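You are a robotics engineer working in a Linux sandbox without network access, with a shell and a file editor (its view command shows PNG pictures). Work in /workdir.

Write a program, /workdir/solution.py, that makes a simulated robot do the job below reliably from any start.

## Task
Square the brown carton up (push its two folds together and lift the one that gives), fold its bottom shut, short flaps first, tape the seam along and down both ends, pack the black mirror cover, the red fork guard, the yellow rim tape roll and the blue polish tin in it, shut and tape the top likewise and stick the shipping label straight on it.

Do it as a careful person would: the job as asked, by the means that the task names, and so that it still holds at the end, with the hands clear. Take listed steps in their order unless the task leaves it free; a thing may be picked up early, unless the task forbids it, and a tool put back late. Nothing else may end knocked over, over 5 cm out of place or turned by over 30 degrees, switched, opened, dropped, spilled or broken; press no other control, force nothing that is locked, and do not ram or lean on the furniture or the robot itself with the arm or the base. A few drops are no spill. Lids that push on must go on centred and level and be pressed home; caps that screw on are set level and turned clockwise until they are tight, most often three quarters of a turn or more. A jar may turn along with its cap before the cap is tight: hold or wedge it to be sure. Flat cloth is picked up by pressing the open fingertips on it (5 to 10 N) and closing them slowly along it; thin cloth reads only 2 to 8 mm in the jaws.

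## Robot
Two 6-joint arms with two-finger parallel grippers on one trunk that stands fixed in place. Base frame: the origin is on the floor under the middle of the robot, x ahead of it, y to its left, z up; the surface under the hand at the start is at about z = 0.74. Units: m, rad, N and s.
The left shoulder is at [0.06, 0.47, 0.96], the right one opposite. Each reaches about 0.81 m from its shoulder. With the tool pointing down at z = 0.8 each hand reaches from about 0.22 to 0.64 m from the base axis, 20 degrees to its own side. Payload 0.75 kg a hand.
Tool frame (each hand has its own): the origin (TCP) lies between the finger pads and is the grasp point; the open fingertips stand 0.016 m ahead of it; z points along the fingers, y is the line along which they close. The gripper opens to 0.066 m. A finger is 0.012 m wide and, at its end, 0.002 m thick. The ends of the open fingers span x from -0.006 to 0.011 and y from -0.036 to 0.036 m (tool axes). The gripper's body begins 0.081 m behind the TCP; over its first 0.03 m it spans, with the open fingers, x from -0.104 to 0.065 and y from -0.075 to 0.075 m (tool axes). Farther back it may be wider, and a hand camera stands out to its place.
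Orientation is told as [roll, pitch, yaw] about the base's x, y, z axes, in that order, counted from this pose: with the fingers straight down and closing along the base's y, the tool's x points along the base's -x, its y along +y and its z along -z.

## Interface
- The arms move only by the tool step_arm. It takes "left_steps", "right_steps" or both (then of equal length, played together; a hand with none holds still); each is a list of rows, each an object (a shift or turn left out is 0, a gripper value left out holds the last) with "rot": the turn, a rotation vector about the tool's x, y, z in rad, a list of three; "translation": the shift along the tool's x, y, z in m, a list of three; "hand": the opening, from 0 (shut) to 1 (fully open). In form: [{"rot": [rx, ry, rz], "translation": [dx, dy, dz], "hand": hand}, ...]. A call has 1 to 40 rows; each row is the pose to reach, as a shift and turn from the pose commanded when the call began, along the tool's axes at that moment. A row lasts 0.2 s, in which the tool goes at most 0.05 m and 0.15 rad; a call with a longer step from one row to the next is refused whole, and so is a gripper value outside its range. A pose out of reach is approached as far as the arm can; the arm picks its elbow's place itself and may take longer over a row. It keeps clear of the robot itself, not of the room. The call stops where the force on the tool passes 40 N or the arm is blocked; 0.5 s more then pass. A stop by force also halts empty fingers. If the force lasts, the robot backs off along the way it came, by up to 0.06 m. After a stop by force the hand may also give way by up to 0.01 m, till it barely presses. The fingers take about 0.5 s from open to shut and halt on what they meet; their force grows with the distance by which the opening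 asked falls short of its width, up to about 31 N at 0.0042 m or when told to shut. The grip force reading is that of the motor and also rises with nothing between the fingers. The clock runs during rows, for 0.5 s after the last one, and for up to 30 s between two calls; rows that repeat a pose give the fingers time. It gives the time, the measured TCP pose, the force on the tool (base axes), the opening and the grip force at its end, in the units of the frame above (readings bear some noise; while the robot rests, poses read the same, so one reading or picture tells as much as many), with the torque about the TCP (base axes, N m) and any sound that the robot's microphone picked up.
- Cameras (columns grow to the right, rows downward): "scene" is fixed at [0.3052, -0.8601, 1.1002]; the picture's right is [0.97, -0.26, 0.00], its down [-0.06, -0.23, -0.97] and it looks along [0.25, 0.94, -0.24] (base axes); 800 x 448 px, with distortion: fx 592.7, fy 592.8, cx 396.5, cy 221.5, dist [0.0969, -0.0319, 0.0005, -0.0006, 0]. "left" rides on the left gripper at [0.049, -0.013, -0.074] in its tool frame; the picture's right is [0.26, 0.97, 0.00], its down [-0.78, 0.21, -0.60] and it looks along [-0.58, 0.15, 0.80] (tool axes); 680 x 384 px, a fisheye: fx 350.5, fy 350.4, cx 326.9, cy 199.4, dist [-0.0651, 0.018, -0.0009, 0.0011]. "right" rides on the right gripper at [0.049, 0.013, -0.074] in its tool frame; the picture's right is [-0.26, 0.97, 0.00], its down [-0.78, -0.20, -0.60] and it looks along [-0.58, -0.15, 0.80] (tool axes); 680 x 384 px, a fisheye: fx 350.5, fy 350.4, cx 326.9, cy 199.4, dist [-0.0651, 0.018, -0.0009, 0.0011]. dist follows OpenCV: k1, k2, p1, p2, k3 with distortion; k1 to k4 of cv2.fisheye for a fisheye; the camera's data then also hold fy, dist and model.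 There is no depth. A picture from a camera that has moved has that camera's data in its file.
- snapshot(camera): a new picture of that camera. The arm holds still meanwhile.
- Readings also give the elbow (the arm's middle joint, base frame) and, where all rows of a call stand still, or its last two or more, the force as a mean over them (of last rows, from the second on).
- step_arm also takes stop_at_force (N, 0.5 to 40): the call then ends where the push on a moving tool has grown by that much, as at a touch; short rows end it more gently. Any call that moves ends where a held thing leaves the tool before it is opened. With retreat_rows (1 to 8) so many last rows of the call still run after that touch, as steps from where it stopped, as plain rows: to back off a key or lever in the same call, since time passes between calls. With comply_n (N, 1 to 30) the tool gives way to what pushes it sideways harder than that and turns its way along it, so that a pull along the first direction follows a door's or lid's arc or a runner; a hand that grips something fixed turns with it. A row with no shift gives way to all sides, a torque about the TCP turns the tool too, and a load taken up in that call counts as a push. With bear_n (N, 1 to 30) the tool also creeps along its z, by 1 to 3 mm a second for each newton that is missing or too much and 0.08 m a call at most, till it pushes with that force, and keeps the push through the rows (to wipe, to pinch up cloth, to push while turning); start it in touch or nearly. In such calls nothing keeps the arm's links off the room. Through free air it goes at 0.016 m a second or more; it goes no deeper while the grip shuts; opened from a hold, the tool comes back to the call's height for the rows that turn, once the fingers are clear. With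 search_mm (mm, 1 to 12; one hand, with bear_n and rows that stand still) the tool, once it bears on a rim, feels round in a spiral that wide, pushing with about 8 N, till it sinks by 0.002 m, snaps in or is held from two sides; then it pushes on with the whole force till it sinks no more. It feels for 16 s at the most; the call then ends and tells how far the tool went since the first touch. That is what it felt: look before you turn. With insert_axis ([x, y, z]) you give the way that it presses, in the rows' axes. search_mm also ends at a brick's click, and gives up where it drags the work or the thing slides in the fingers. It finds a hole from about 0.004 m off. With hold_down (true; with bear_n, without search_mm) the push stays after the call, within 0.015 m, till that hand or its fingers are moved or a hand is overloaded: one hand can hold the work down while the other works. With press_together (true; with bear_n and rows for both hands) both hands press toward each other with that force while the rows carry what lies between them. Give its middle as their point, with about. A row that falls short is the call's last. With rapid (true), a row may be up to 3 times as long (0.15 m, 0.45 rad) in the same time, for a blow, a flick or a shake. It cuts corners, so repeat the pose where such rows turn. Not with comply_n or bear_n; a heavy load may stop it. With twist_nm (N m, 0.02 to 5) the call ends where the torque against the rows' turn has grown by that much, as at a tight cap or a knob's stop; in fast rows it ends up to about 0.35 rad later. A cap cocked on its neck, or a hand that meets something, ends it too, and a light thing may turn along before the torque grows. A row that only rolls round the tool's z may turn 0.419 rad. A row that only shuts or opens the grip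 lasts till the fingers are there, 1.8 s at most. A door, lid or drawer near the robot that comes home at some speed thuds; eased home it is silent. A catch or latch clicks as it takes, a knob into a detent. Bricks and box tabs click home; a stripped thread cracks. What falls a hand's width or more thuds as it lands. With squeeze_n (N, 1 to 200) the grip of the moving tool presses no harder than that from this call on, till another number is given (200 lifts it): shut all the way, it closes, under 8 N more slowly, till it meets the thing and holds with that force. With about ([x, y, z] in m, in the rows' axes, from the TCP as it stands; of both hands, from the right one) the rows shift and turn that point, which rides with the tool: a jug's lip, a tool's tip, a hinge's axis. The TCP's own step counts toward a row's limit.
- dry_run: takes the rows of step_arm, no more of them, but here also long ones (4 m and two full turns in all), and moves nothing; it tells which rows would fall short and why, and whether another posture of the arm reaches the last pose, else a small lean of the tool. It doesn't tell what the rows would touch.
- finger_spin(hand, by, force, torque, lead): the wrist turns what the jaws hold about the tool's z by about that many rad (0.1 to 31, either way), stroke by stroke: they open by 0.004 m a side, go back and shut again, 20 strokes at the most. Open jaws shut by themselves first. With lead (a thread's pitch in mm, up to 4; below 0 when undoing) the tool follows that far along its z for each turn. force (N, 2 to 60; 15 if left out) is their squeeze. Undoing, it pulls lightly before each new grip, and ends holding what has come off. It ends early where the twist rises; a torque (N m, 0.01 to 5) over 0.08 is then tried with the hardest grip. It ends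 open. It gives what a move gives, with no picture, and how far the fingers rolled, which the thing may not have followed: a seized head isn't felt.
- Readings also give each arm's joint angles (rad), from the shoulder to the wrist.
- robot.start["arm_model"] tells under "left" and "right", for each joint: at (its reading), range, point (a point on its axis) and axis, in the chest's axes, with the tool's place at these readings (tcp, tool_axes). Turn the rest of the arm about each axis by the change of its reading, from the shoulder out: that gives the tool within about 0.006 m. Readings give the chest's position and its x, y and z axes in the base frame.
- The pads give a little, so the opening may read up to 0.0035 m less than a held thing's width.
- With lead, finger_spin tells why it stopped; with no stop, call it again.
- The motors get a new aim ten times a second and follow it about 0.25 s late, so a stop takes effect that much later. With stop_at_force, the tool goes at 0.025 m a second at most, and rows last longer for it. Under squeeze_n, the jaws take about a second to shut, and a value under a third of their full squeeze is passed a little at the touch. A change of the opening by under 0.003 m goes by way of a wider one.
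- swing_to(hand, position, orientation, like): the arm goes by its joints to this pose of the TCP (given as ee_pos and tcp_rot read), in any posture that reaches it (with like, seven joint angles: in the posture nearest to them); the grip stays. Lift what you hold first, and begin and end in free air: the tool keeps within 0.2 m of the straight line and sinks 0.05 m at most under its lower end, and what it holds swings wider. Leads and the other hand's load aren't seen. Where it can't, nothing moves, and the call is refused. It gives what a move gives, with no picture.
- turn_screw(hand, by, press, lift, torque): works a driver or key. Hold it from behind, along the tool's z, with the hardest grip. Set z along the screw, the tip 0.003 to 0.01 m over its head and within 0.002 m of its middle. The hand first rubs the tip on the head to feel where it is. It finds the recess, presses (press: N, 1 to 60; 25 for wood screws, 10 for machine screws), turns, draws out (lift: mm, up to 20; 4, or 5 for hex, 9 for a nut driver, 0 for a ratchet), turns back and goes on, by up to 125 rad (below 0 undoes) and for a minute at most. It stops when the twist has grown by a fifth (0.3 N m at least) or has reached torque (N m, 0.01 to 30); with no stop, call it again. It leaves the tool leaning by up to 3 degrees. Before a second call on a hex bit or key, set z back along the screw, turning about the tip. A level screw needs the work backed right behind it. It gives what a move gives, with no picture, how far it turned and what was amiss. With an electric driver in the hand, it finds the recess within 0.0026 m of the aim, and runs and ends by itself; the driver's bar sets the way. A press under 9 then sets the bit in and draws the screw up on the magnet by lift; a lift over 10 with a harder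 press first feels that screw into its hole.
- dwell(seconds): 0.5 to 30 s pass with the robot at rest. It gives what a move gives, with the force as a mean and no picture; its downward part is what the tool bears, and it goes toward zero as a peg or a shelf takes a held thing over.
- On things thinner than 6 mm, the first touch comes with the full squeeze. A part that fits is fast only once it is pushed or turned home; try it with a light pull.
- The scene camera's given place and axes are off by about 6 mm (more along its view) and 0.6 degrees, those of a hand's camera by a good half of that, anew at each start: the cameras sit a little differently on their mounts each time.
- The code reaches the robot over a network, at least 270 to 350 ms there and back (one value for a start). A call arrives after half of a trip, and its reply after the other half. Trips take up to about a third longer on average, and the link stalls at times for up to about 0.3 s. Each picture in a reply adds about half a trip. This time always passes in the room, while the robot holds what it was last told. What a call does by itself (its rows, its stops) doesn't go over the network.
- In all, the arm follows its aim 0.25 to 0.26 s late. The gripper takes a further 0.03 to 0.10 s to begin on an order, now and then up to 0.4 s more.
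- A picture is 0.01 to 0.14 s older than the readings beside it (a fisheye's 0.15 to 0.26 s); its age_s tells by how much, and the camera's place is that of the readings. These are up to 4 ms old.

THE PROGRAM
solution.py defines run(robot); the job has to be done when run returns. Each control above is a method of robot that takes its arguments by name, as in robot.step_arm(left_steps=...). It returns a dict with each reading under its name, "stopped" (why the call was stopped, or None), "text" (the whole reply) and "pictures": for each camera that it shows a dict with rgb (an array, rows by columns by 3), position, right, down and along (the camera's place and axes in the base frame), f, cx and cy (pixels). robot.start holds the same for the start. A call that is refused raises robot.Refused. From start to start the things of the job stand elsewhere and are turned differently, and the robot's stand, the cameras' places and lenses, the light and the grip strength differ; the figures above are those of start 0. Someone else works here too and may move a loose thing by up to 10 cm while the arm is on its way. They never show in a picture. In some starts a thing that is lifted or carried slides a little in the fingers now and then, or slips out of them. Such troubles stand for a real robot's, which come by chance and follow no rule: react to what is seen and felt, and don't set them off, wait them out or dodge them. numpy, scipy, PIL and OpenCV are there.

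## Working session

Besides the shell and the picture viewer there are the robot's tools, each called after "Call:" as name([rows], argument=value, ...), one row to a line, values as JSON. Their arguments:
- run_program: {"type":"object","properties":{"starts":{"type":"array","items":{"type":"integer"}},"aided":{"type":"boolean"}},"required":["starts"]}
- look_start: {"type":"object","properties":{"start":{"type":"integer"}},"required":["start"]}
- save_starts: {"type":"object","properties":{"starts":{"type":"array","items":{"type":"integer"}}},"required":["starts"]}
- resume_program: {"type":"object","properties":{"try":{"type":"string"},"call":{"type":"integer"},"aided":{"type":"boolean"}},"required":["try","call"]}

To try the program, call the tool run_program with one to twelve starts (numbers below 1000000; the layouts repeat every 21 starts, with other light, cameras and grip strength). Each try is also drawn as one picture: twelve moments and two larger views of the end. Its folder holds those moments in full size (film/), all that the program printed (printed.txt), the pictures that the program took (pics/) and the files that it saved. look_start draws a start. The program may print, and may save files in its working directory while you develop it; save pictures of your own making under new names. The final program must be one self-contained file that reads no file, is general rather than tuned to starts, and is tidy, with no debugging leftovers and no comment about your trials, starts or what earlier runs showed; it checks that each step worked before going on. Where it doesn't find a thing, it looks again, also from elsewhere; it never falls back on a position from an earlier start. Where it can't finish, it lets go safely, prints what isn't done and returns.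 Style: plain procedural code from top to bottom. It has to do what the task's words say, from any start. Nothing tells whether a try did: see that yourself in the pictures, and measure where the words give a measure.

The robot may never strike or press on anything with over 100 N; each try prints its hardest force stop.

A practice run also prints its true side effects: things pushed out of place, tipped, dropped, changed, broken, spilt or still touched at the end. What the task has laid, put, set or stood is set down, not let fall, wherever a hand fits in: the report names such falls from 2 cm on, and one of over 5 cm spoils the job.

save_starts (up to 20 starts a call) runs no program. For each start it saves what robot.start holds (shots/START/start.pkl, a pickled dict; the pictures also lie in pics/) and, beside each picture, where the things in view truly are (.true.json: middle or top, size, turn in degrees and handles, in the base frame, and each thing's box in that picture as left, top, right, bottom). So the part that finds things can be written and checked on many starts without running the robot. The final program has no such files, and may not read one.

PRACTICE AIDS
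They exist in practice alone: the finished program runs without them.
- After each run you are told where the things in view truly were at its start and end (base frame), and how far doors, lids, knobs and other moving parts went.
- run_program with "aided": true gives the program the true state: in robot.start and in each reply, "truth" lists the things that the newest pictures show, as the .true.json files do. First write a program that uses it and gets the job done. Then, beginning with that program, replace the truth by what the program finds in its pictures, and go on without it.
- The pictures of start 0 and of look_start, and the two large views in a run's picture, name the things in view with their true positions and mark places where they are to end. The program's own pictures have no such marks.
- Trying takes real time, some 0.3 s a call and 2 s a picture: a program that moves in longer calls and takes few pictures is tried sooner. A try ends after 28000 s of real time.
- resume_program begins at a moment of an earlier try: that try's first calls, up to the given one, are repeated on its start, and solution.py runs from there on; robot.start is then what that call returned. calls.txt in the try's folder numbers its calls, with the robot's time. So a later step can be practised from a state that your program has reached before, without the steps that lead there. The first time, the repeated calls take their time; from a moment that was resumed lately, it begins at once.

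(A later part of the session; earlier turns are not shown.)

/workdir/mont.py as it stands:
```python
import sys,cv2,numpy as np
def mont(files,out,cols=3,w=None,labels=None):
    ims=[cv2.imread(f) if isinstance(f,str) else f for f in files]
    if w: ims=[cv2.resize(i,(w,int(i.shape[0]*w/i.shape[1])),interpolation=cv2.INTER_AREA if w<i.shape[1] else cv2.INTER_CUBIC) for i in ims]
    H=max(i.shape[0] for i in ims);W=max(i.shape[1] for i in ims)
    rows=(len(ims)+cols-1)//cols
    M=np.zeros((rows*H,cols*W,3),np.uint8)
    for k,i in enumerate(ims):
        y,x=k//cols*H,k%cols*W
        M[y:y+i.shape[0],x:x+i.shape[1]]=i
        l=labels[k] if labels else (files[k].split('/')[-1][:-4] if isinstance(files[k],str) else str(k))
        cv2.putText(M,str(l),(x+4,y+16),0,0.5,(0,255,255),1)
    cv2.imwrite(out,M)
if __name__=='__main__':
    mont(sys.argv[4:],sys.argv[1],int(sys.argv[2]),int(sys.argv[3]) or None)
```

Call:
run_program(starts=[18], aided=true)

```text
start 18: the program ran to its end; ended at 43 s after 26 calls; force stops 0; side effects: none; picture: runs/004_start18/film.png
truly, at the start (base frame, m): brown carton middle [0.399, 0.101, 0.742], turned -116.0 degrees; black mirror cover middle [0.441, 0.306, 0.755], turned -25.0 degrees; brown carton inside top [0.359, 0.12, 0.818], turned -116.0 degrees; red fork guard middle [0.445, 0.477, 0.753], turned 87.0 degrees; yellow rim tape roll middle [0.654, 0.16, 0.75], turned -158.0 degrees; blue polish tin middle [0.608, 0.375, 0.754], turned 42.0 degrees; shipping label middle [0.677, -0.231, 0.815], turned -101.0 degrees; brown carton back bottom flap middle [0.254, 0.005, 0.751], turned to 0.0 degrees (shut 90.0, open 0.0); brown carton back wall middle [0.334, -0.034, 0.751], turned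 to 178.0 degrees (shut 90.0, open 0.0); brown carton back top flap middle [0.414, -0.073, 0.751], turned to 0.0 degrees (shut 90.0, open 0.0); brown carton front bottom flap middle [0.319, 0.139, 0.742], turned to 0.0 degrees (shut 90.0, open 0.0); brown carton left bottom flap middle [0.336, 0.165, 0.748], turned to 0.0 degrees (shut 90.0, open 0.0); brown carton left wall middle [0.412, 0.128, 0.748], turned to 2.0 degrees (shut 90.0, open 0.0); brown carton front top flap middle [0.479, 0.062, 0.742], turned to 0.0 degrees (shut 90.0, open 0.0); brown carton left top flap middle [0.489, 0.09, 0.748], turned to 0.0 degrees (shut 90.0, open 0.0); red tape gun middle [0.422, -0.297, 0.769], turned 1.0 degrees
truly, at the end (base frame, m): brown carton middle [0.399, 0.101, 0.742], turned -116.0 degrees; black mirror cover middle [0.441, 0.306, 0.755], turned -25.0 degrees; brown carton inside top [0.359, 0.12, 0.818], turned -116.0 degrees; red fork guard middle [0.445, 0.477, 0.753], turned 87.0 degrees; yellow rim tape roll middle [0.654, 0.16, 0.75], turned -158.0 degrees; blue polish tin middle [0.608, 0.375, 0.754], turned 42.0 degrees; shipping label middle [0.677, -0.231, 0.815], turned -101.0 degrees; label feeder middle [0.702, -0.235, 0.777], turned -101.0 degrees; red tape gun middle [0.422, -0.297, 0.769], turned 1.0 degrees; brown carton left bottom flap middle [0.336, 0.165, 0.748], turned to 0.0 degrees (shut 90.0, open 0.0); brown carton back top flap middle [0.414, -0.073, 0.751], turned to 0.0 degrees (shut 90.0, open 0.0); brown carton right top flap middle [0.397, -0.099, 0.744], turned to -0.0 degrees (shut 90.0, open 0.0); brown carton front bottom flap middle [0.319, 0.139, 0.742], turned to 0.0 degrees (shut 90.0, open 0.0); brown carton left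 wall middle [0.412, 0.128, 0.748], turned to 2.0 degrees (shut 90.0, open 0.0); green indicator lamp middle [0.571, -0.654, 0.76], turned -90.0 degrees; brown carton front top flap middle [0.479, 0.062, 0.742], turned to 0.0 degrees (shut 90.0, open 0.0)
truly, parts that move: brown carton back bottom flap turns from 90 (shut) to 0 (open) degrees: 0 at the start, 0 to 0 on the way, 0 at the end; brown carton back wall turns from 90 (shut) to 0 (open) degrees: 178 at the start, 178 to 178 on the way, 178 at the end; brown carton back top flap turns from 90 (shut) to 0 (open) degrees: 0 at the start, 0 to 0 on the way, 0 at the end; brown carton front bottom flap turns from 90 (shut) to 0 (open) degrees: 0 at the start, 0 to 0 on the way, 0 at the end; brown carton left bottom flap turns from 90 (shut) to 0 (open) degrees: 0 at the start, 0 to 0 on the way, 0 at the end; brown carton left wall turns from 90 (shut) to 0 (open) degrees: 2 at the start, 2 to 2 on the way, 2 at the end; brown carton front top flap turns from 90 (shut) to 0 (open) degrees: 0 at the start, 0 to 0 on the way, 0 at the end; brown carton left top flap turns from 90 (shut) to 0 (open) degrees: 0 at the start, 0 to 0 on the way, 0 at the end
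4 -0.01  0.96 -0.75]
right to [ 0.579 -0.364  0.832] err mm [-31.1  12.   16.2] deg [ 1.  -3.6 -0.3] None [-4.9, -0.2, 0.2] [ 0.24  0.6   0.    1.42  0.    1.07 -1.85]
right to [ 0.619 -0.343  0.822] err mm [-29.3  10.5  18.9] deg [ 1.  -3.6 -0.3] None [-8.5, -1.9, 0.1] [ 0.22  0.9   0.    0.88  0.09  1.45 -2.67]
right to [ 0.552 -0.353  0.84 ] err mm [-28.4   7.4   5.7] deg [ 0.7 -2.9 -0.3] None [6.2, 1.4, -1.2] [ 0.33  0.58  0.    1.47 -0.19  1.11 -1.14]
right to [ 0.498 -0.298  0.856] err mm [-28.3   6.8   5.8] deg [ 0.3 -3.1  0.1] None [5.9, 1.9, -1.6] [ 0.42  0.42  0.    1.67 -0.02  1.    0.43]
right to [ 0.551 -0.266  0.832] err mm [-28.5   5.3  15.9] deg [ 0.6 -3.7 -0.1] None [-6.1, -2.6, 1.0] [ 0.43  0.61  0.    1.38 -0.02  1.08  1.49]
right to [ 0.599 -0.259  0.817] err mm [-26.8   6.5  18.8] deg [ 1.  -3.6  0.2] None [-8.4, -5.3, 0.4] [ 0.47  0.99  0.    0.73 -0.19  1.55  2.41]
right to [ 0.446 -0.293  0.938] err mm [-33.2   8.8   4.8] deg [ 0.4 -4.   0.2] None [5.5, 2.1, -1.9] [0.2  0.09 0.   1.99 0.73 0.99 1.35]
right to [ 0.39  -0.198  0.838] err mm [-28.2   6.1   6.3] deg [ 0.9 -4.3  0.1] None [-2.6, -2.4, 0.4] [ 0.85  0.46  0.    1.7  -0.24  1.14  2.54]
right to [ 0.291 -0.28   0.862] err mm [-28.3  10.8  -3.8] deg [ 0.5 -4.2  0.2] None [2.3, 3.2, -1.6] [ 0.81 -0.02  0.    2.34 -0.07  0.77  0.86]
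right to [ 0.35  -0.402  0.838] err mm [-30.4  11.9   0.1] deg [ 0.9 -4.  -0.1] None [-2.8, 0.2, 0.6] [ 0.1  -0.01  0.    2.46  0.46  0.64 -1.84]
right to [ 0.9 -0.2  1. ] err mm [-266.5  -80.9  -46.8] deg [ 4.9 -8.8 37.6] None [-5.6, -1.7, 0.3] [ 0.29  1.01  0.    0.29  0.09  1.7  -0.35]
t: 43.0
left_ee_pos: [0.3425, 0.3597, 1.0559]
left_tcp_rot: [0.008, 0.014, -0.002]
left_ft_force: [0.0, 0.2, 0.3]
left_moment: [-0.03, 0.03, 0.0]
left_width: 0.066
left_grasp_force: 0.0
left_joint angles: [0.375, -0.175, 0.0, 1.778, -0.003, 1.553, 0.374]
left_elbow: [0.0661, 0.4681, 1.2661]
right_ee_pos: [0.6335, -0.2809, 0.9532]
right_tcp_rot: [0.031, -0.169, 0.656]
right_ft_force: [-5.6, -1.7, 0.3]
right_moment: [0.04, -0.05, 0.06]
right_width: 0.066
right_grasp_force: 0.0
right_joint angles: [0.288, 1.011, 0.0, 0.288, 0.091, 1.698, -0.353]
right_elbow: [0.3341, -0.389, 1.0689]
right hand out of reach, approached as far as the arm can: row 10 (row 10: the arm is stretched; short by 0.029 m and 0.07 rad)
right joints allow a turn about the tool's z of: [3.316, -2.618]
chest position: [0.0, 0.0, 0.96]
chest axes: [[1.0, 0.0, 0.0], [0.0, 1.0, 0.0], [0.0, 0.0, 1.0]]
```

```bash
cd /workdir; head -4 runs/004_start18/printed.txt; python3 -c "
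from mont import *
import glob
f=sorted(glob.glob('runs/004_start18/pics/*_right.png'))[1:]
mont([cv2.rotate(cv2.imread(x),cv2.ROTATE_180)[:,100:600] for x in f],'tmp/m1.png',4,500)
"
```

```text
right to [ 0.35 -0.25  0.98] err mm [-0.8  3.1 -2.4] deg [ 0.   0.7 -0.1] None [3.2, 2.9, 0.6] [0.65 0.06 0.   1.78 0.01 1.32 0.65]
right to [ 0.56  -0.304  0.839] err mm [-27.8  11.4  16.3] deg [ 1.  -3.9  0.2] None [-3.6, -1.2, 0.8] [0.3  1.23 0.   0.27 0.2  2.16 0.35]
right to [ 0.529 -0.352  0.832] err mm [-28.8  11.5   5.4] deg [ 0.5 -3.1 -0.1] None [5.0, 2.0, -1.6] [ 0.29  0.49  0.    1.64 -0.01  0.96 -0.75]
right to [ 0.579 -0.364  0.832] err mm [-31.1  12.   16.2] deg [ 1.  -3.6 -0.3] None [-4.9, -0.2, 0.2] [ 0.24  0.6   0.    1.42  0.    1.07 -1.85]
```

View /workdir/tmp/m1.png

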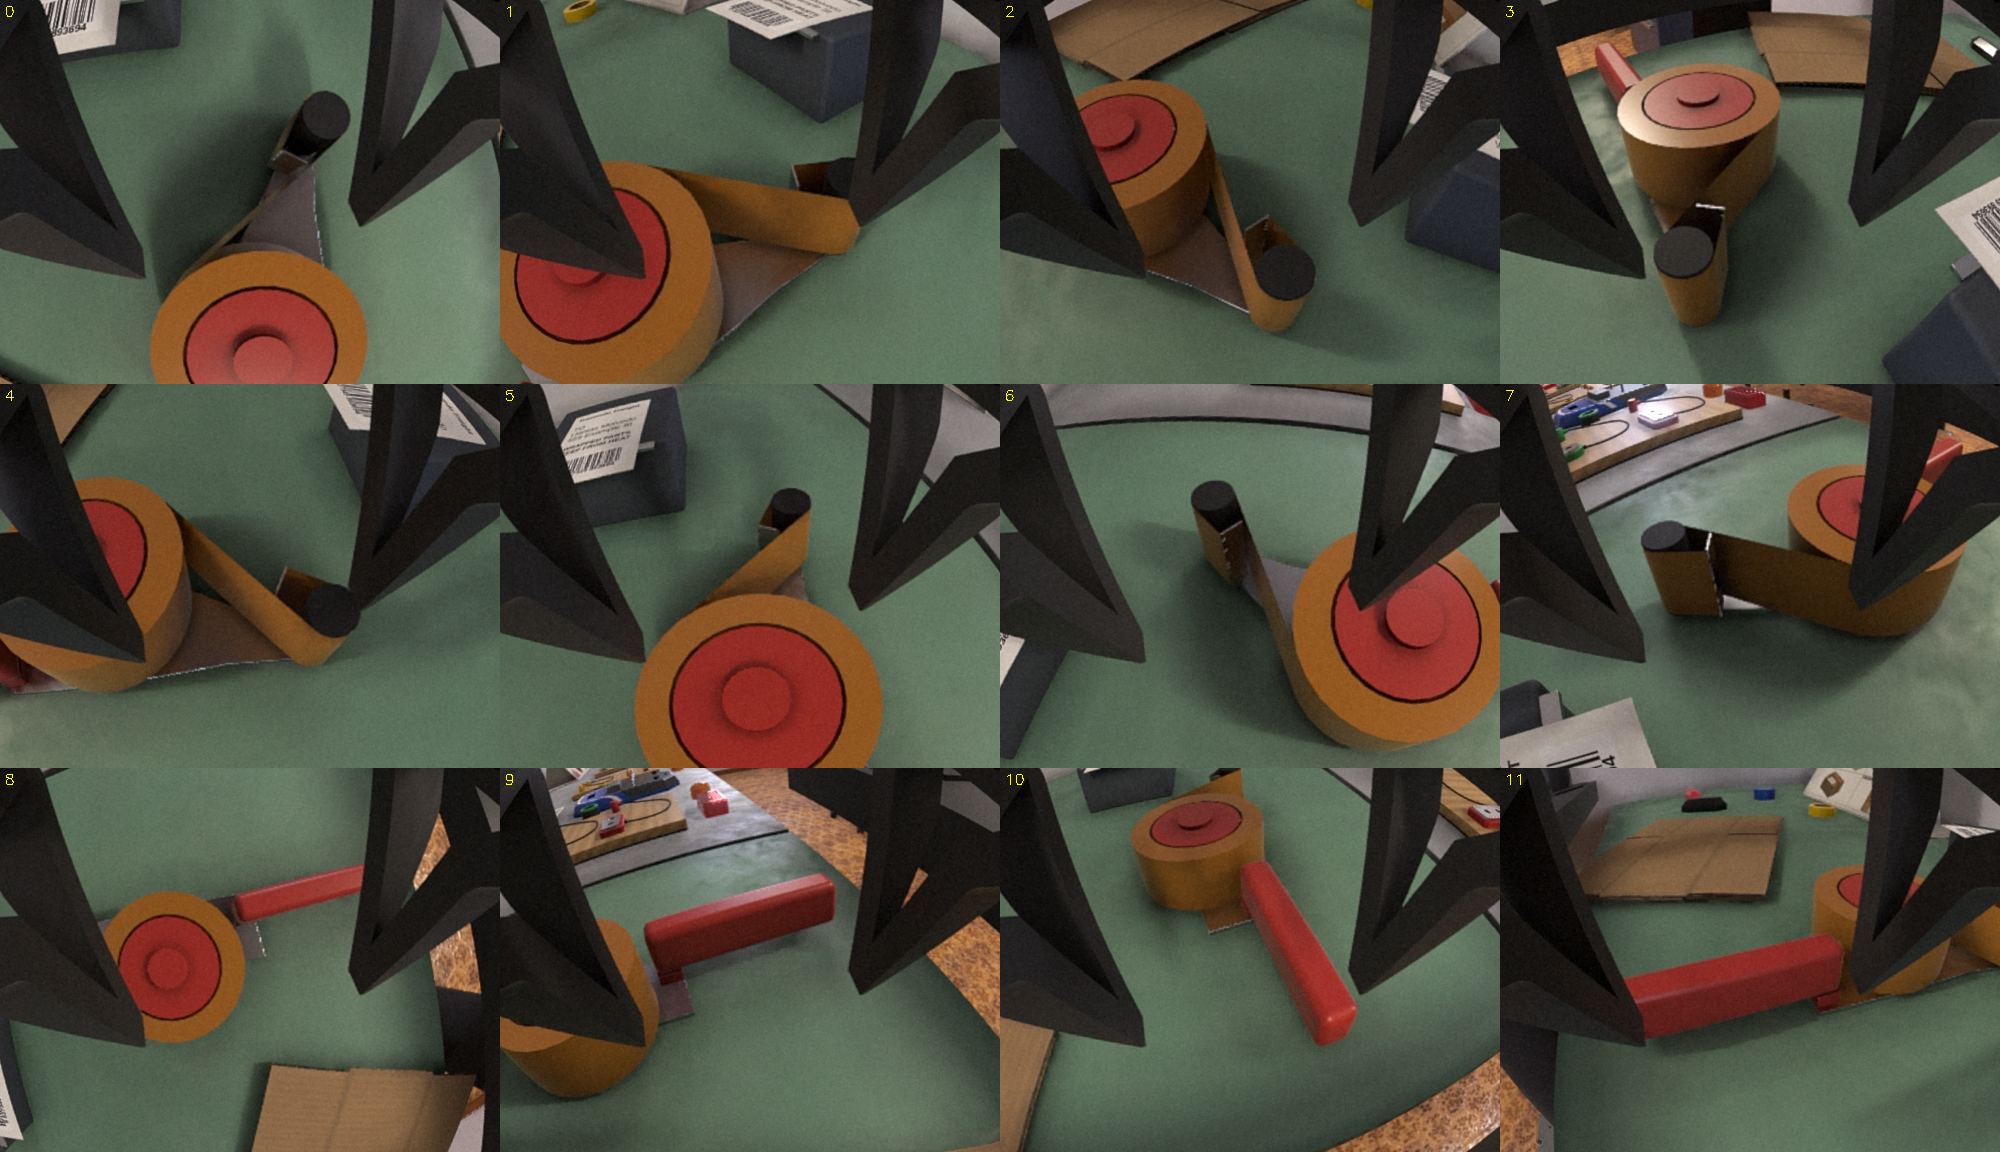

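```bash
cd /workdir; cat > lib0.py <<'E'
import numpy as np, cv2, time, pickle, json
from scipy.spatial.transform import Rotation as Rot
np.set_printoptions(precision=3,suppress=True,linewidth=170)
R0=np.diag([-1.,1.,-1.])
X,Y,Z=np.eye(3)
TABLE=0.74
SIDE={'left':1,'right':-1}
def V(*a): return np.array(a,float)
def unit(v): return np.asarray(v,float)/np.linalg.norm(v)
def turn(axis,deg): return Rot.from_rotvec(unit(axis)*np.radians(deg)).as_matrix()
def rotvec(R): return Rot.from_matrix(R).as_rotvec()
def rpy2R(r): return Rot.from_euler('xyz',r).as_matrix()@R0
def R2rpy(R): return Rot.from_matrix(R@R0).as_euler('xyz')
def ori(roll=0,pitch=0,yaw=0): return rpy2R(np.radians([roll,pitch,yaw]))
def frame(z,x=None,y=None):
    z=unit(z)
    if x is not None:
        y=unit(np.cross(z,x))
    else:
        y=unit(y-z*np.dot(y,z))
    return np.column_stack([np.cross(y,z),y,z])
LIM=np.array([[-3.054,3.054],[-1.815,1.2217],[0.30,3.106],[-3.054,3.054],[-1.8326,2.199],[-3.054,3.054]])
def ik(h,p,R,flip=False):
    s=SIDE[h]; w=p-0.1997*R[:,2]-V(0.06,0.47*s,0.96)
    a=np.arctan2(w[1],w[0]); r=np.hypot(w[0],w[1]); d=np.hypot(r,w[2]); L=np.hypot(0.0595,0.3); o=np.arctan2(0.0595,0.3)
    c=(d*d-L*L-0.09)/(0.6*L)
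    if c>1: return None
    e=np.arccos(c); sh=np.arctan2(r,w[2])-np.arctan2(0.3*np.sin(e),L+0.3*np.cos(e))-o; el=e+o
    M=(turn(Z,np.degrees(a))@turn(Y,np.degrees(sh+el))).T@R
    q5=np.arccos(np.clip(M[2,2],-1,1)); q4=np.arctan2(M[1,2],M[0,2]); q6=np.arctan2(M[2,1],-M[2,0])
    if flip: q4,q5,q6=q4-np.sign(q4)*np.pi,-q5,q6-np.sign(q6)*np.pi
    return V(-s*a,sh,el,-s*q4,q5,-s*q6)
def margin(h,p,R,flip=False):
    q=ik(h,p,R,flip)
    return -1 if q is None else min((q-LIM[:,0]).min(),(LIM[:,1]-q).min())
S={'n':0}
def init(robot):
    S['robot']=robot; S['last']=robot.start
    for h in SIDE: S[h]=pose(h)
def pose(h):
    r=S['last']; return np.array(r[h+'_ee_pos']),rpy2R(r[h+'_tcp_rot'])
def force(h): return np.array(S['last'][h+'_ft_force'])
def between(a,b,t):
    return a[0]+(b[0]-a[0])*t, a[1]@Rot.from_rotvec(rotvec(a[1].T@b[1])*t).as_matrix()
def run_rows(rows,hand={},quiet=False,**kw):
    n=len(next(iter(rows.values())))
    for i in range(0,n,40):
        args={}
        for h,P in rows.items():
            p0,Ra=S[h]; L=[]
            for p,R in P[i:i+40]:
                row={'rot':rotvec(Ra.T@R).tolist(),'translation':(Ra.T@(p-p0)).tolist()}
                if h in hand: row['hand']=hand[h]
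                L.append(row)
            args[h+'_steps']=L
        r=S['robot'].step_arm(**args,**kw); S['last']=r; S['n']+=1
        extra=[l for l in r['text'].split('\n') if not l.startswith(('t:','left_','right_','chest','left joints','right joints'))]
        if extra: print('   !!',extra)
        lost=r['stopped'] or 'out of reach' in r['text'] or 'bear_n' in kw or 'comply_n' in kw
        for h,P in rows.items():
            p,R=P[i:i+40][-1]; q,Q=pose(h)
            if not quiet: print('#%d'%S['n'],h[0].upper(),p,'err',((q-p)*1000).round(1),np.degrees(rotvec(Q@R.T)).round(1),'F',force(h),'w',r[h+'_width'],'q',np.delete(np.round(r[h+'_joint angles'],2),2))
            S[h]=(q,Q) if lost else (p,R)
        if r['stopped']: break
    return r
def path(ways,hand={},step=0.04,rstep=0.13,hold=0,**kw):
    """ways: hand -> list of poses (equal length)"""
    rows={h:[] for h in ways}; cur={h:S[h] for h in ways}
    for k in range(len(next(iter(ways.values())))):
        n=1
        for h in ways:
            a,b=cur[h],ways[h][k]
            n=max(n,int(np.ceil(np.linalg.norm(b[0]-a[0])/step)),int(np.ceil(np.linalg.norm(rotvec(a[1].T@b[1]))/rstep)))
        for h in ways:
            rows[h]+=[between(cur[h],ways[h][k],(i+1)/n) for i in range(n)]; cur[h]=ways[h][k]
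    for h in ways:
        rows[h]+=[cur[h]]*hold
        m=min(margin(h,*x) for x in rows[h])
        if m<0: print('   ?? margin',h,round(m,2))
    return run_rows(rows,hand,**kw)
def move(h,p=None,R=None,hand=None,**kw):
    return path({h:[(S[h][0] if p is None else np.array(p,float),S[h][1] if R is None else R)]},{} if hand is None else {h:hand},**kw)
def both(l,r,hand={},**kw):
    return path({'left':[l],'right':[r]},hand,**kw)
def snap(c):
    r=S['robot'].snapshot(camera=c); S['n']+=1; S['snap']=r; return r['pictures'][c]
def truth(r=None):
    return {t['name'].replace('brown carton ',''):t for t in (r or S['last'])['truth']}
def show(r=None,what=('wall','flap','carton','gun')):
    T=truth(r); out=[]
    for n,t in sorted(T.items()):
        if not any(w in n for w in what): continue
        if 'now' in t: out.append('%s %d'%(''.join(w[0] for w in n.split()).upper(),t['now']))
        else: out.append('%s %s y%d t%s'%(n,t.get('centre',t.get('top')),t['yaw'],t.get('tilt')))
    print('      T:',' | '.join(out))
E
cat > exp.py <<'E'
def run(robot):
    init(robot)
    c=truth()['brown carton']; print(c)
    for n,t in truth().items(): print(t)
    u=turn(Z,c['yaw'])@X   # left to right
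    A=V(*c['centre'])-u*0.105; A[2]=TABLE
    C=A+u*0.355; B=A+u*0.207
    el=np.radians(40)
    w=np.cross(Z,u)
    Rl=frame(u*np.cos(el)-Z*np.sin(el),x=-w); Rr=frame(-u*np.cos(el)-Z*np.sin(el),x=-w)
    # lower fingertip offsets
    tl=Rl@V(0,0.034,0.016); tr=Rr@V(0,-0.034,0.016); print(tl,tr)
    both((A-u*0.02+Z*0.1-tl,Rl),(C+u*0.02+Z*0.1-tr,Rr)); show()
    both((A-u*0.02+Z*0.02-tl,Rl),(C+u*0.02+Z*0.02-tr,Rr)); show()
    move('left',A-u*0.02-Z*0.03-tl,stop_at_force=4,step=0.003)
    move('right',C+u*0.02-Z*0.03-tr,stop_at_force=4,step=0.003)
    snap('scene');snap('left');snap('right'); show(S['snap'])
    zl=S['left'][0][2]+tl[2]; zr=S['right'][0][2]+tr[2]; print('z',zl,zr)
    A[2]=zl; C[2]=zr;B[2]=zr
    for d in (0.01,0.0,-0.004,-0.008):
        both((A-u*d-tl,Rl),(C+u*d-tr,Rr),step=0.003); show()
    for th in (5,10,20,30,45,60):
        t=np.radians(th)
        move('right',B+(0.148*np.cos(t)-0.008)*u+0.148*np.sin(t)*Z-tr,step=0.006); 
        snap('scene'); show(S['snap'])
    snap('left');snap('right')
E
cat lib0.py exp.py > solution.py; python3 -c "
from lib0 import *
print(ik('left',V(0.342,0.3678,0.9962),rpy2R([0.007,0.016,-0.004])),ik('right',V(0.6335,-0.2809,0.9532),rpy2R([0.031,-0.169,0.656])))"
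```

```text
[ 0.348 -0.158  1.963 -0.001  1.354  0.345] [ 0.289  1.006  0.296  0.09   1.692 -0.352]
```

Call:
run_program(starts=[6], aided=true)

```text
start 6: the program ran to its end; ended at 30 s after 25 calls; force stops 0; side effects: carton is still touched; picture: runs/005_start6/film.png
truly, at the start (base frame, m): brown carton middle [0.447, 0.105, 0.742], turned -88.0 degrees; black mirror cover middle [0.383, 0.372, 0.755], turned 114.0 degrees; brown carton inside top [0.402, 0.103, 0.818], turned -88.0 degrees; red fork guard middle [0.524, 0.421, 0.753], turned 157.0 degrees; yellow rim tape roll middle [0.654, 0.414, 0.75], turned 48.0 degrees; blue polish tin middle [0.567, 0.31, 0.754], turned 28.0 degrees; shipping label middle [0.673, -0.23, 0.815], turned -87.0 degrees; brown carton back bottom flap middle [0.363, -0.048, 0.751], turned to 0.0 degrees (shut 90.0, open 0.0); brown carton right bottom flap middle [0.368, -0.078, 0.744], turned to -0.0 degrees (shut 90.0, open 0.0); brown carton front bottom flap middle [0.358, 0.102, 0.742], turned to 0.0 degrees (shut 90.0, open 0.0); brown carton back wall middle [0.452, -0.045, 0.751], turned to 178.0 degrees (shut 90.0, open 0.0); brown carton left bottom flap middle [0.361, 0.132, 0.748], turned to 0.0 degrees (shut 90.0, open 0.0); brown carton right wall middle [0.453, -0.075, 0.744], turned to 2.0 degrees (shut 90.0, open 0.0); brown carton left wall middle [0.446, 0.135, 0.748], turned to 2.0 degrees (shut 90.0, open 0.0); brown carton back top flap middle [0.541, -0.042, 0.751], turned to 0.0 degrees (shut 90.0, open 0.0); brown carton right top flap middle [0.538, -0.072, 0.744], turned to -0.0 degrees (shut 90.0, open 0.0)
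truly, at the end (base frame, m): brown carton middle [0.448, 0.096, 0.742], turned -88.0 degrees; black mirror cover middle [0.383, 0.372, 0.755], turned 114.0 degrees; brown carton inside top [0.403, 0.094, 0.818], turned -88.0 degrees; red fork guard middle [0.524, 0.421, 0.753], turned 157.0 degrees; yellow rim tape roll middle [0.654, 0.414, 0.75], turned 48.0 degrees; blue polish tin middle [0.567, 0.31, 0.754], turned 28.0 degrees; shipping label middle [0.673, -0.23, 0.815], turned -87.0 degrees; brown carton left wall middle [0.447, 0.126, 0.748], turned to 2.0 degrees (shut 90.0, open 0.0); brown carton left bottom flap middle [0.362, 0.123, 0.748], turned to 0.0 degrees (shut 90.0, open 0.0); brown carton left top flap middle [0.532, 0.129, 0.748], turned to 0.0 degrees (shut 90.0, open 0.0); brown carton front bottom flap middle [0.359, 0.093, 0.742], turned to 0.0 degrees (shut 90.0, open 0.0); brown carton front top flap middle [0.536, 0.099, 0.742], turned to 0.0 degrees (shut 90.0, open 0.0); brown carton back wall middle [0.453, -0.054, 0.751], turned to 178.0 degrees (shut 90.0, open 0.0); brown carton right wall middle [0.454, -0.084, 0.744], turned to 2.0 degrees (shut 90.0, open 0.0); brown carton back bottom flap middle [0.364, -0.057, 0.751], turned to 0.0 degrees (shut 90.0, open 0.0); brown carton back top flap middle [0.542, -0.051, 0.751], turned to 0.0 degrees (shut 90.0, open 0.0)
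truly, parts that move: brown carton back bottom flap turns from 90 (shut) to 0 (open) degrees: 0 at the start, 0 to 0 on the way, 0 at the end; brown carton right bottom flap turns from 90 (shut) to 0 (open) degrees: -0 at the start, -0 to -0 on the way, -0 at the end; brown carton front bottom flap turns from 90 (shut) to 0 (open) degrees: 0 at the start, 0 to 0 on the way, 0 at the end; brown carton back wall turns from 90 (shut) to 0 (open) degrees: 178 at the start, 178 to 178 on the way, 178 at the end; brown carton left bottom flap turns from 90 (shut) to 0 (open) degrees: 0 at the start, 0 to 0 on the way, 0 at the end; brown carton right wall turns from 90 (shut) to 0 (open) degrees: 2 at the start, 2 to 2 on the way, 2 at the end; brown carton left wall turns from 90 (shut) to 0 (open) degrees: 2 at the start, 2 to 2 on the way, 2 at the end; brown carton back top flap turns from 90 (shut) to 0 (open) degrees: 0 at the start, 0 to 0 on the way, 0 at the end
066 q [ 0.42  0.68  1.72  1.25  0.84 -0.56]
      T: BBF 0 | BW 178 | brown carton [0.447, 0.105, 0.742] y-88 t0 | FBF 0 | LBF 0 | LTF 0 | LW 2 | RBF 0 | RTF 0 | RW 2
#10 L [0.444 0.196 0.779] err [-0.4  4.1  1. ] [ 0.2 -0.   0.2] F [-4.3  3.6  2.3] w 0.066 q [ 0.3   0.66  1.9   1.38  0.82 -0.79]
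#10 R [ 0.455 -0.131  0.807] err [-2.3 -3.4 -0.3] [-0.5  0.1  0. ] F [-3.7 -2.3  1.2] w 0.066 q [ 0.43  0.68  1.72  1.26  0.83 -0.55]
      T: BBF 0 | BW 178 | brown carton [0.447, 0.101, 0.742] y-88 t0 | FBF 0 | LBF 0 | LTF 0 | LW 2 | RBF 0 | RTF 0 | RW 2
#11 L [0.444 0.192 0.779] err [-0.4  3.9  1.5] [ 0.2 -0.1  0.1] F [-4.2  2.2  2. ] w 0.066 q [ 0.31  0.66  1.9   1.38  0.82 -0.78]
#11 R [ 0.455 -0.127  0.807] err [-1.2 -3.5  1.4] [-0.4 -0.2  0. ] F [-4.8 -2.   1.9] w 0.066 q [ 0.44  0.68  1.7   1.26  0.83 -0.54]
      T: BBF 0 | BW 178 | brown carton [0.447, 0.097, 0.742] y-88 t0 | FBF 0 | LBF 0 | LTF 0 | LW 2 | RBF 0 | RTF 0 | RW 2
#12 R [ 0.455 -0.127  0.82 ] err [ -2.8  -4.6 -11.8] [-1.   1.  -0.3] F [ 0.4 -0.4 -3.3] w 0.066 q [ 0.44  0.68  1.7   1.24  0.83 -0.51]
      T: BBF 0 | BW 178 | brown carton [0.447, 0.097, 0.742] y-88 t0 | FBF 0 | LBF 0 | LTF 0 | LW 2 | RBF 0 | RTF 0 | RW 2
#14 R [ 0.455 -0.125  0.833] err [ -3.1  -4.3 -11.3] [-0.9  1.1 -0.3] F [-0.5  0.4 -3.4] w 0.066 q [ 0.44  0.65  1.7   1.21  0.84 -0.47]
      T: BBF 0 | BW 178 | brown carton [0.447, 0.097, 0.742] y-88 t0 | FBF 0 | LBF 0 | LTF 0 | LW 2 | RBF 0 | RTF 0 | RW 2
#16 R [ 0.455 -0.118  0.858] err [ -2.6  -5.4 -12.5] [-1.1  1.2 -0.3] F [-0.5  0.3 -2.9] w 0.066 q [ 0.46  0.6   1.69  1.16  0.85 -0.38]
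      T: BW 178 | brown carton [0.448, 0.096, 0.742] y-88 t0 | FBF 0 | FTF 0 | LBF 0 | LTF 0 | LW 2 | RBF 0 | RTF 0 | RW 2
#18 R [ 0.454 -0.107  0.881] err [ -2.6  -4.4 -12.1] [-1.1  1.1 -0.3] F [ 0.5  0.1 -3.4] w 0.066 q [ 0.48  0.56  1.66  1.12  0.87 -0.29]
      T: BW 178 | brown carton [0.448, 0.096, 0.742] y-88 t0 | FBF 0 | FTF 0 | LBF 0 | LTF 0 | LW 2 | RBF 0 | RTF 0 | RW 2
#20 R [ 0.454 -0.084  0.912] err [ -2.5  -4.5 -13.9] [-1.2  1.2 -0.2] F [-0.1 -0.3 -3.7] w 0.066 q [ 0.52  0.54  1.58  1.05  0.88 -0.15]
      T: BBF 0 | BW 178 | brown carton [0.448, 0.096, 0.742] y-88 t0 | FBF 0 | FTF 0 | LBF 0 | LTF 0 | LW 2 | RBF 0 | RW 2
#22 R [ 0.453 -0.053  0.935] err [-1.4 -4.1 -9.9] [-1.1  0.7 -0.2] F [-2.2 -2.3 -1.5] w 0.066 q [ 0.58  0.54  1.48  0.99  0.88 -0.01]
      T: BBF 0 | BTF 0 | BW 178 | brown carton [0.448, 0.096, 0.742] y-88 t0 | FBF 0 | FTF 0 | LBF 0 | LTF 0 | LW 2 | RW 2
```

```bash
cd /workdir; grep -v "^{" runs/005_start6/printed.txt | head -22 | cut -c1-250; cat runs/005_start6/calls.txt | head -12; ls runs/005_start6/pics/*.png | tr '\n' ' '; python3 -c "
from mont import *
import glob
f=sorted(glob.glob('runs/005_start6/pics/*.png'))[3:7]
mont(f,'tmp/m1.png',2,800)
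"
```

```text
[-0.     0.01  -0.036] [ 0.    -0.01  -0.036]
#1 L [0.443 0.22  0.876] err [3.3 2.2 3.7] [ 0.6 -0.6  0.2] F [ 0.6 -0.3  2.9] w 0.066 q [ 0.25  0.4   1.92  1.15  0.92 -0.51]
#1 R [ 0.456 -0.155  0.876] err [0.2 0.5 4.4] [ 0.4  0.2 -0.4] F [-1.9 -0.7  1.2] w 0.066 q [ 0.38  0.5   1.74  1.14  0.92 -0.39]
      T: BTF 0 | BW 178 | brown carton [0.447, 0.105, 0.742] y-88 t0 | LBF 0 | LTF 0 | LW 2 | red tape gun [0.45, -0.289, 0.769] y-4 t0 | RBF 0 | RTF 0 | RW 2
#2 L [0.443 0.22  0.796] err [2.3 1.  3.3] [ 0.3 -0.2  0. ] F [ 0.1 -0.3  1.3] w 0.066 q [ 0.25  0.6   1.92  1.31  0.86 -0.76]
#2 R [ 0.456 -0.155  0.796] err [ 1.4  3.  10.1] [ 1.1 -0.2 -0.2] F [-0.8 -1.   8.3] w 0.066 q [ 0.38  0.68  1.74  1.29  0.86 -0.62]
      T: BTF 0 | BW 178 | brown carton [0.447, 0.105, 0.742] y-88 t0 | LBF 0 | LTF 0 | LW 2 | red tape gun [0.45, -0.288, 0.77] y-4 t3 | RBF 0 | RTF 0 | RW 2
   !! ["stopped in row 8 (left hand): the force on the tool changed by as much as was asked; the commanded pose now lies on the row's line, as far along as the tool got"]
#3 L [0.443 0.22  0.746] err [-0.4  1.6 33.2] [0.2 0.3 0. ] F [-1.9  2.   3.9] w 0.0656 q [ 0.25  0.65  1.92  1.35  0.85 -0.81]
   !! ["stopped in row 4 (right hand): the force on the tool changed by as much as was asked; the commanded pose now lies on the row's line, as far along as the tool got"]
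#4 R [ 0.456 -0.155  0.746] err [ 2.6  4.  61. ] [ 1.5 -0.5 -0.4] F [ 0.2 -0.3  4.3] w 0.066 q [ 0.38  0.68  1.74  1.3   0.86 -0.63]
      T: BW 178 | brown carton [0.447, 0.105, 0.742] y-88 t0 | FBF 0 | LBF 0 | LTF 0 | LW 2 | red tape gun [0.45, -0.289, 0.769] y-5 t1 | RBF 0 | RTF 0 | RW 2
z 0.74316988717897 0.7709698871789701
#8 L [0.443 0.21  0.779] err [-1.6  2.5  1. ] [0.1 0.2 0.2] F [-2.6  1.5  2.5] w 0.066 q [ 0.27  0.65  1.92  1.36  0.84 -0.81]
#8 R [ 0.456 -0.145  0.807] err [-1.1 -4.3 -3.1] [-0.5  0.8 -0.2] F [-1.4 -1.9  0.1] w 0.066 q [ 0.4   0.68  1.73  1.25  0.85 -0.56]
      T: BW 178 | brown carton [0.447, 0.105, 0.742] y-88 t0 | FBF 0 | LBF 0 | LTF 0 | LW 2 | red tape gun [0.449, -0.289, 0.769] y-4 t0 | RBF 0 | RTF 0 | RW 2
#9 L [0.444 0.2   0.779] err [-0.6  4.3  1.4] [ 0.1 -0.1  0.2] F [-4.2  3.   2.4] w 0.066 q [ 0.29  0.66  1.91  1.37  0.83 -0.8 ]
#9 R [ 0.455 -0.135  0.807] err [-2.2 -3.4 -1.2] [-0.5  0.2  0. ] F [-3.  -2.3  1. ] w 0.066 q [ 0.42  0.68  1.72  1.25  0.84 -0.56]
      T: BBF 0 | BW 178 | brown carton [0.447, 0.105, 0.742] y-88 t0 | FBF 0 | LBF 0 | LTF 0 | LW 2 | RBF 0 | RTF 0 | RW 2
#10 L [0.444 0.196 0.779] err [-0.4  4.1  1. ] [ 0.2 -0.   0.2] F [-4.3  3.6  2.3] w 0.066 q [ 0.3   0.66  1.9   1.38  0.82 -0.79]
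#10 R [ 0.455 -0.131  0.807] err [-2.3 -3.4 -0.3] [-0.5  0.1  0. ] F [-3.7 -2.3  1.2] w 0.066 q [ 0.43  0.68  1.72  1.26  0.83 -0.55]
      T: BBF 0 | BW 178 | brown carton [0.447, 0.101, 0.742] y-88 t0 | FBF 0 | LBF 0 | LTF 0 | LW 2 | RBF 0 | RTF 0 | RW 2
1 2.2 s step_arm
2 3.5 s step_arm
3 6.0 s step_arm
4 7.6 s step_arm
5 8.0 s snapshot
6 8.5 s snapshot
7 9.0 s snapshot
8 10.8 s step_arm
9 12.5 s step_arm
10 13.7 s step_arm
11 15.0 s step_arm
12 16.4 s step_arm
runs/005_start6/pics/000_left.png runs/005_start6/pics/000_right.png runs/005_start6/pics/000_scene.png runs/005_start6/pics/006_scene.png runs/005_start6/pics/007_left.png runs/005_start6/pics/008_right.png runs/005_start6/pics/015_scene.png runs/005_start6/pics/017_scene.png runs/005_start6/pics/019_scene.png runs/005_start6/pics/021_scene.png runs/005_start6/pics/023_scene.png runs/005_start6/pics/025_scene.png runs/005_start6/pics/026_left.png runs/005_start6/pics/027_right.png 
```

View /workdir/tmp/m1.png

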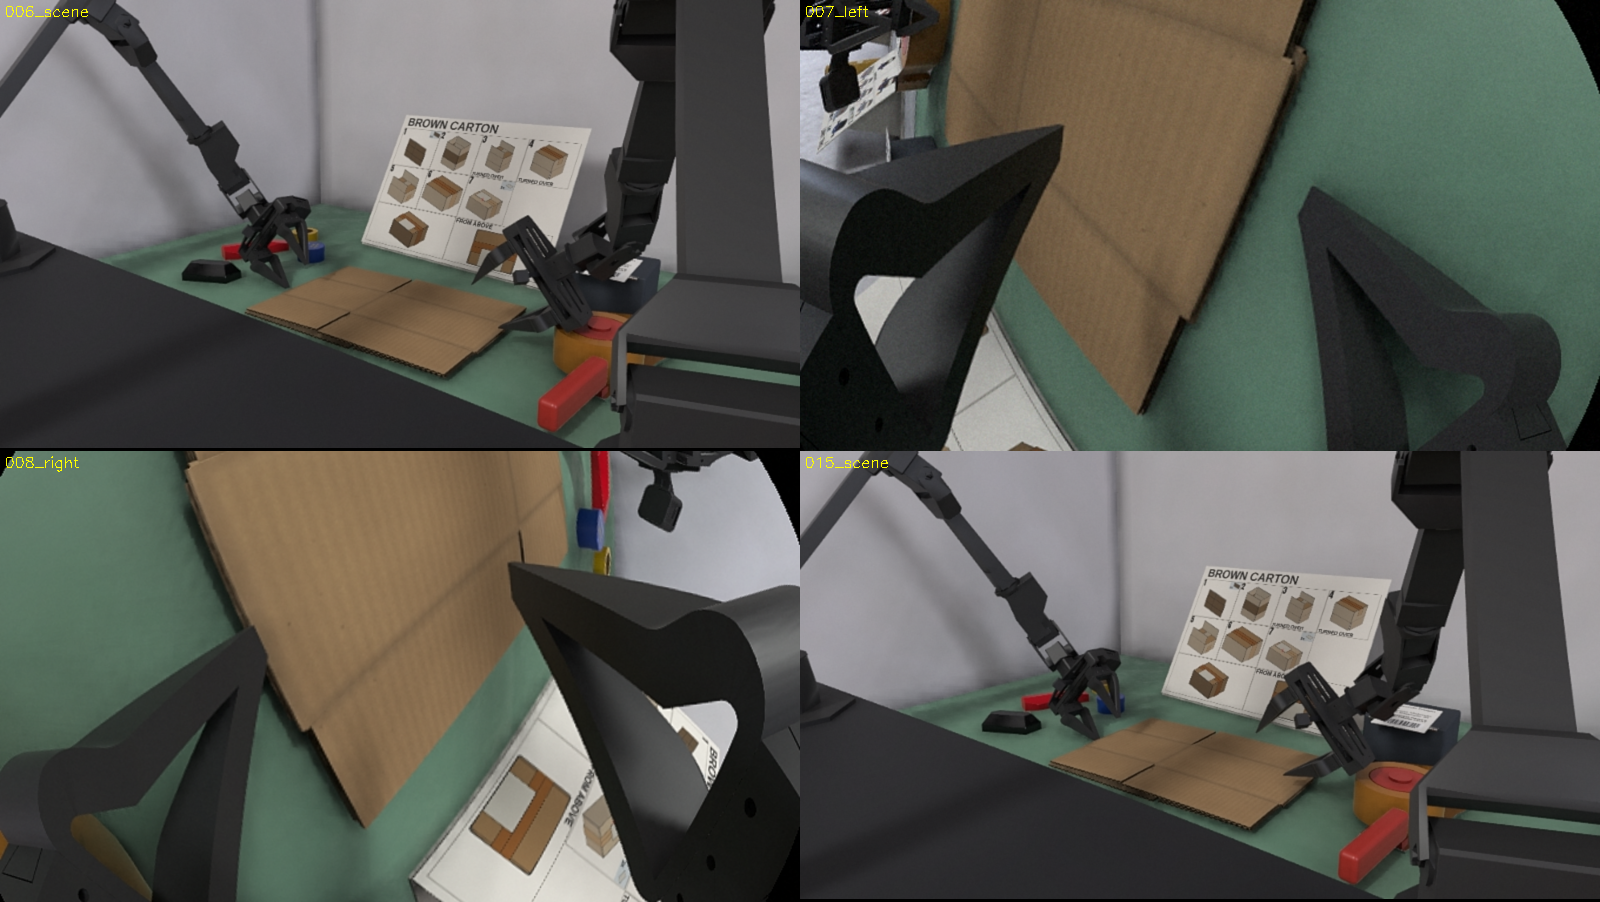

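```bash
cd /workdir; cat > exp.py <<'E'
def run(robot):
    init(robot)
    c=truth()['brown carton']
    u=turn(Z,c['yaw'])@X   # left to right
    A=V(*c['centre'])-u*0.105; A[2]=TABLE
    C=A+u*0.358; B=A+u*0.207
    el=np.radians(50)
    w=np.cross(Z,u)
    Rl=frame(u*np.cos(el)-Z*np.sin(el),x=-w); Rr=frame(-u*np.cos(el)-Z*np.sin(el),x=-w)
    # lower fingertip offsets
    tl=Rl@V(0,0.034,0.016); tr=Rr@V(0,-0.034,0.016); print(tl,tr)
    both((A-u*0.02+Z*0.1-tl,Rl),(C+u*0.02+Z*0.1-tr,Rr),quiet=True)
    both((A-u*0.02+Z*0.02-tl,Rl),(C+u*0.02+Z*0.02-tr,Rr))
    move('left',A-u*0.02-Z*0.03-tl,stop_at_force=5,step=0.003)
    move('right',C+u*0.02-Z*0.03-tr,stop_at_force=5,step=0.003)
    snap('scene'); W=('wall','carton'); show(what=W)
    zl=S['left'][0][2]+tl[2]; zr=S['right'][0][2]+tr[2]; print('z',zl,zr)
    A[2]=zl; C[2]=zr;B[2]=zr
    for d in (0.0,-0.005,-0.01,-0.015):
        both((A-u*d-tl,Rl),(C+u*d-tr,Rr),step=0.003); show(what=W)
    snap('left');snap('right')
    for th in (5,10,15,20,30,45,60):
        t=np.radians(th)
        move('right',B+(0.151*np.cos(t)-0.015)*u+0.151*np.sin(t)*Z-tr,step=0.006); 
        show(what=W)
        if th in (20,45,60): snap('scene')
    snap('left');snap('right')
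E
cat lib0.py exp.py > solution.py
cat > last.py <<'E'
import sys,glob,cv2
from mont import *
# usage: last.py pattern cols width [from] [to] [run]
d=sorted(glob.glob('runs/*'),key=lambda s:int(s.split('/')[1].split('_')[0]))[-1] if len(sys.argv)<7 else glob.glob('runs/%s*'%sys.argv[6])[0]
f=[x for x in sorted(glob.glob(d+'/pics/*%s*.png'%sys.argv[1].replace('all',''))) if '/000_' not in x]
a=int(sys.argv[4]) if len(sys.argv)>4 else 0
b=int(sys.argv[5]) if len(sys.argv)>5 else 999
f=f[a:b]; print(d,len(f))
mont(f,'tmp/m1.png',int(sys.argv[2]),int(sys.argv[3]))
E
```

```text
(no output)
```

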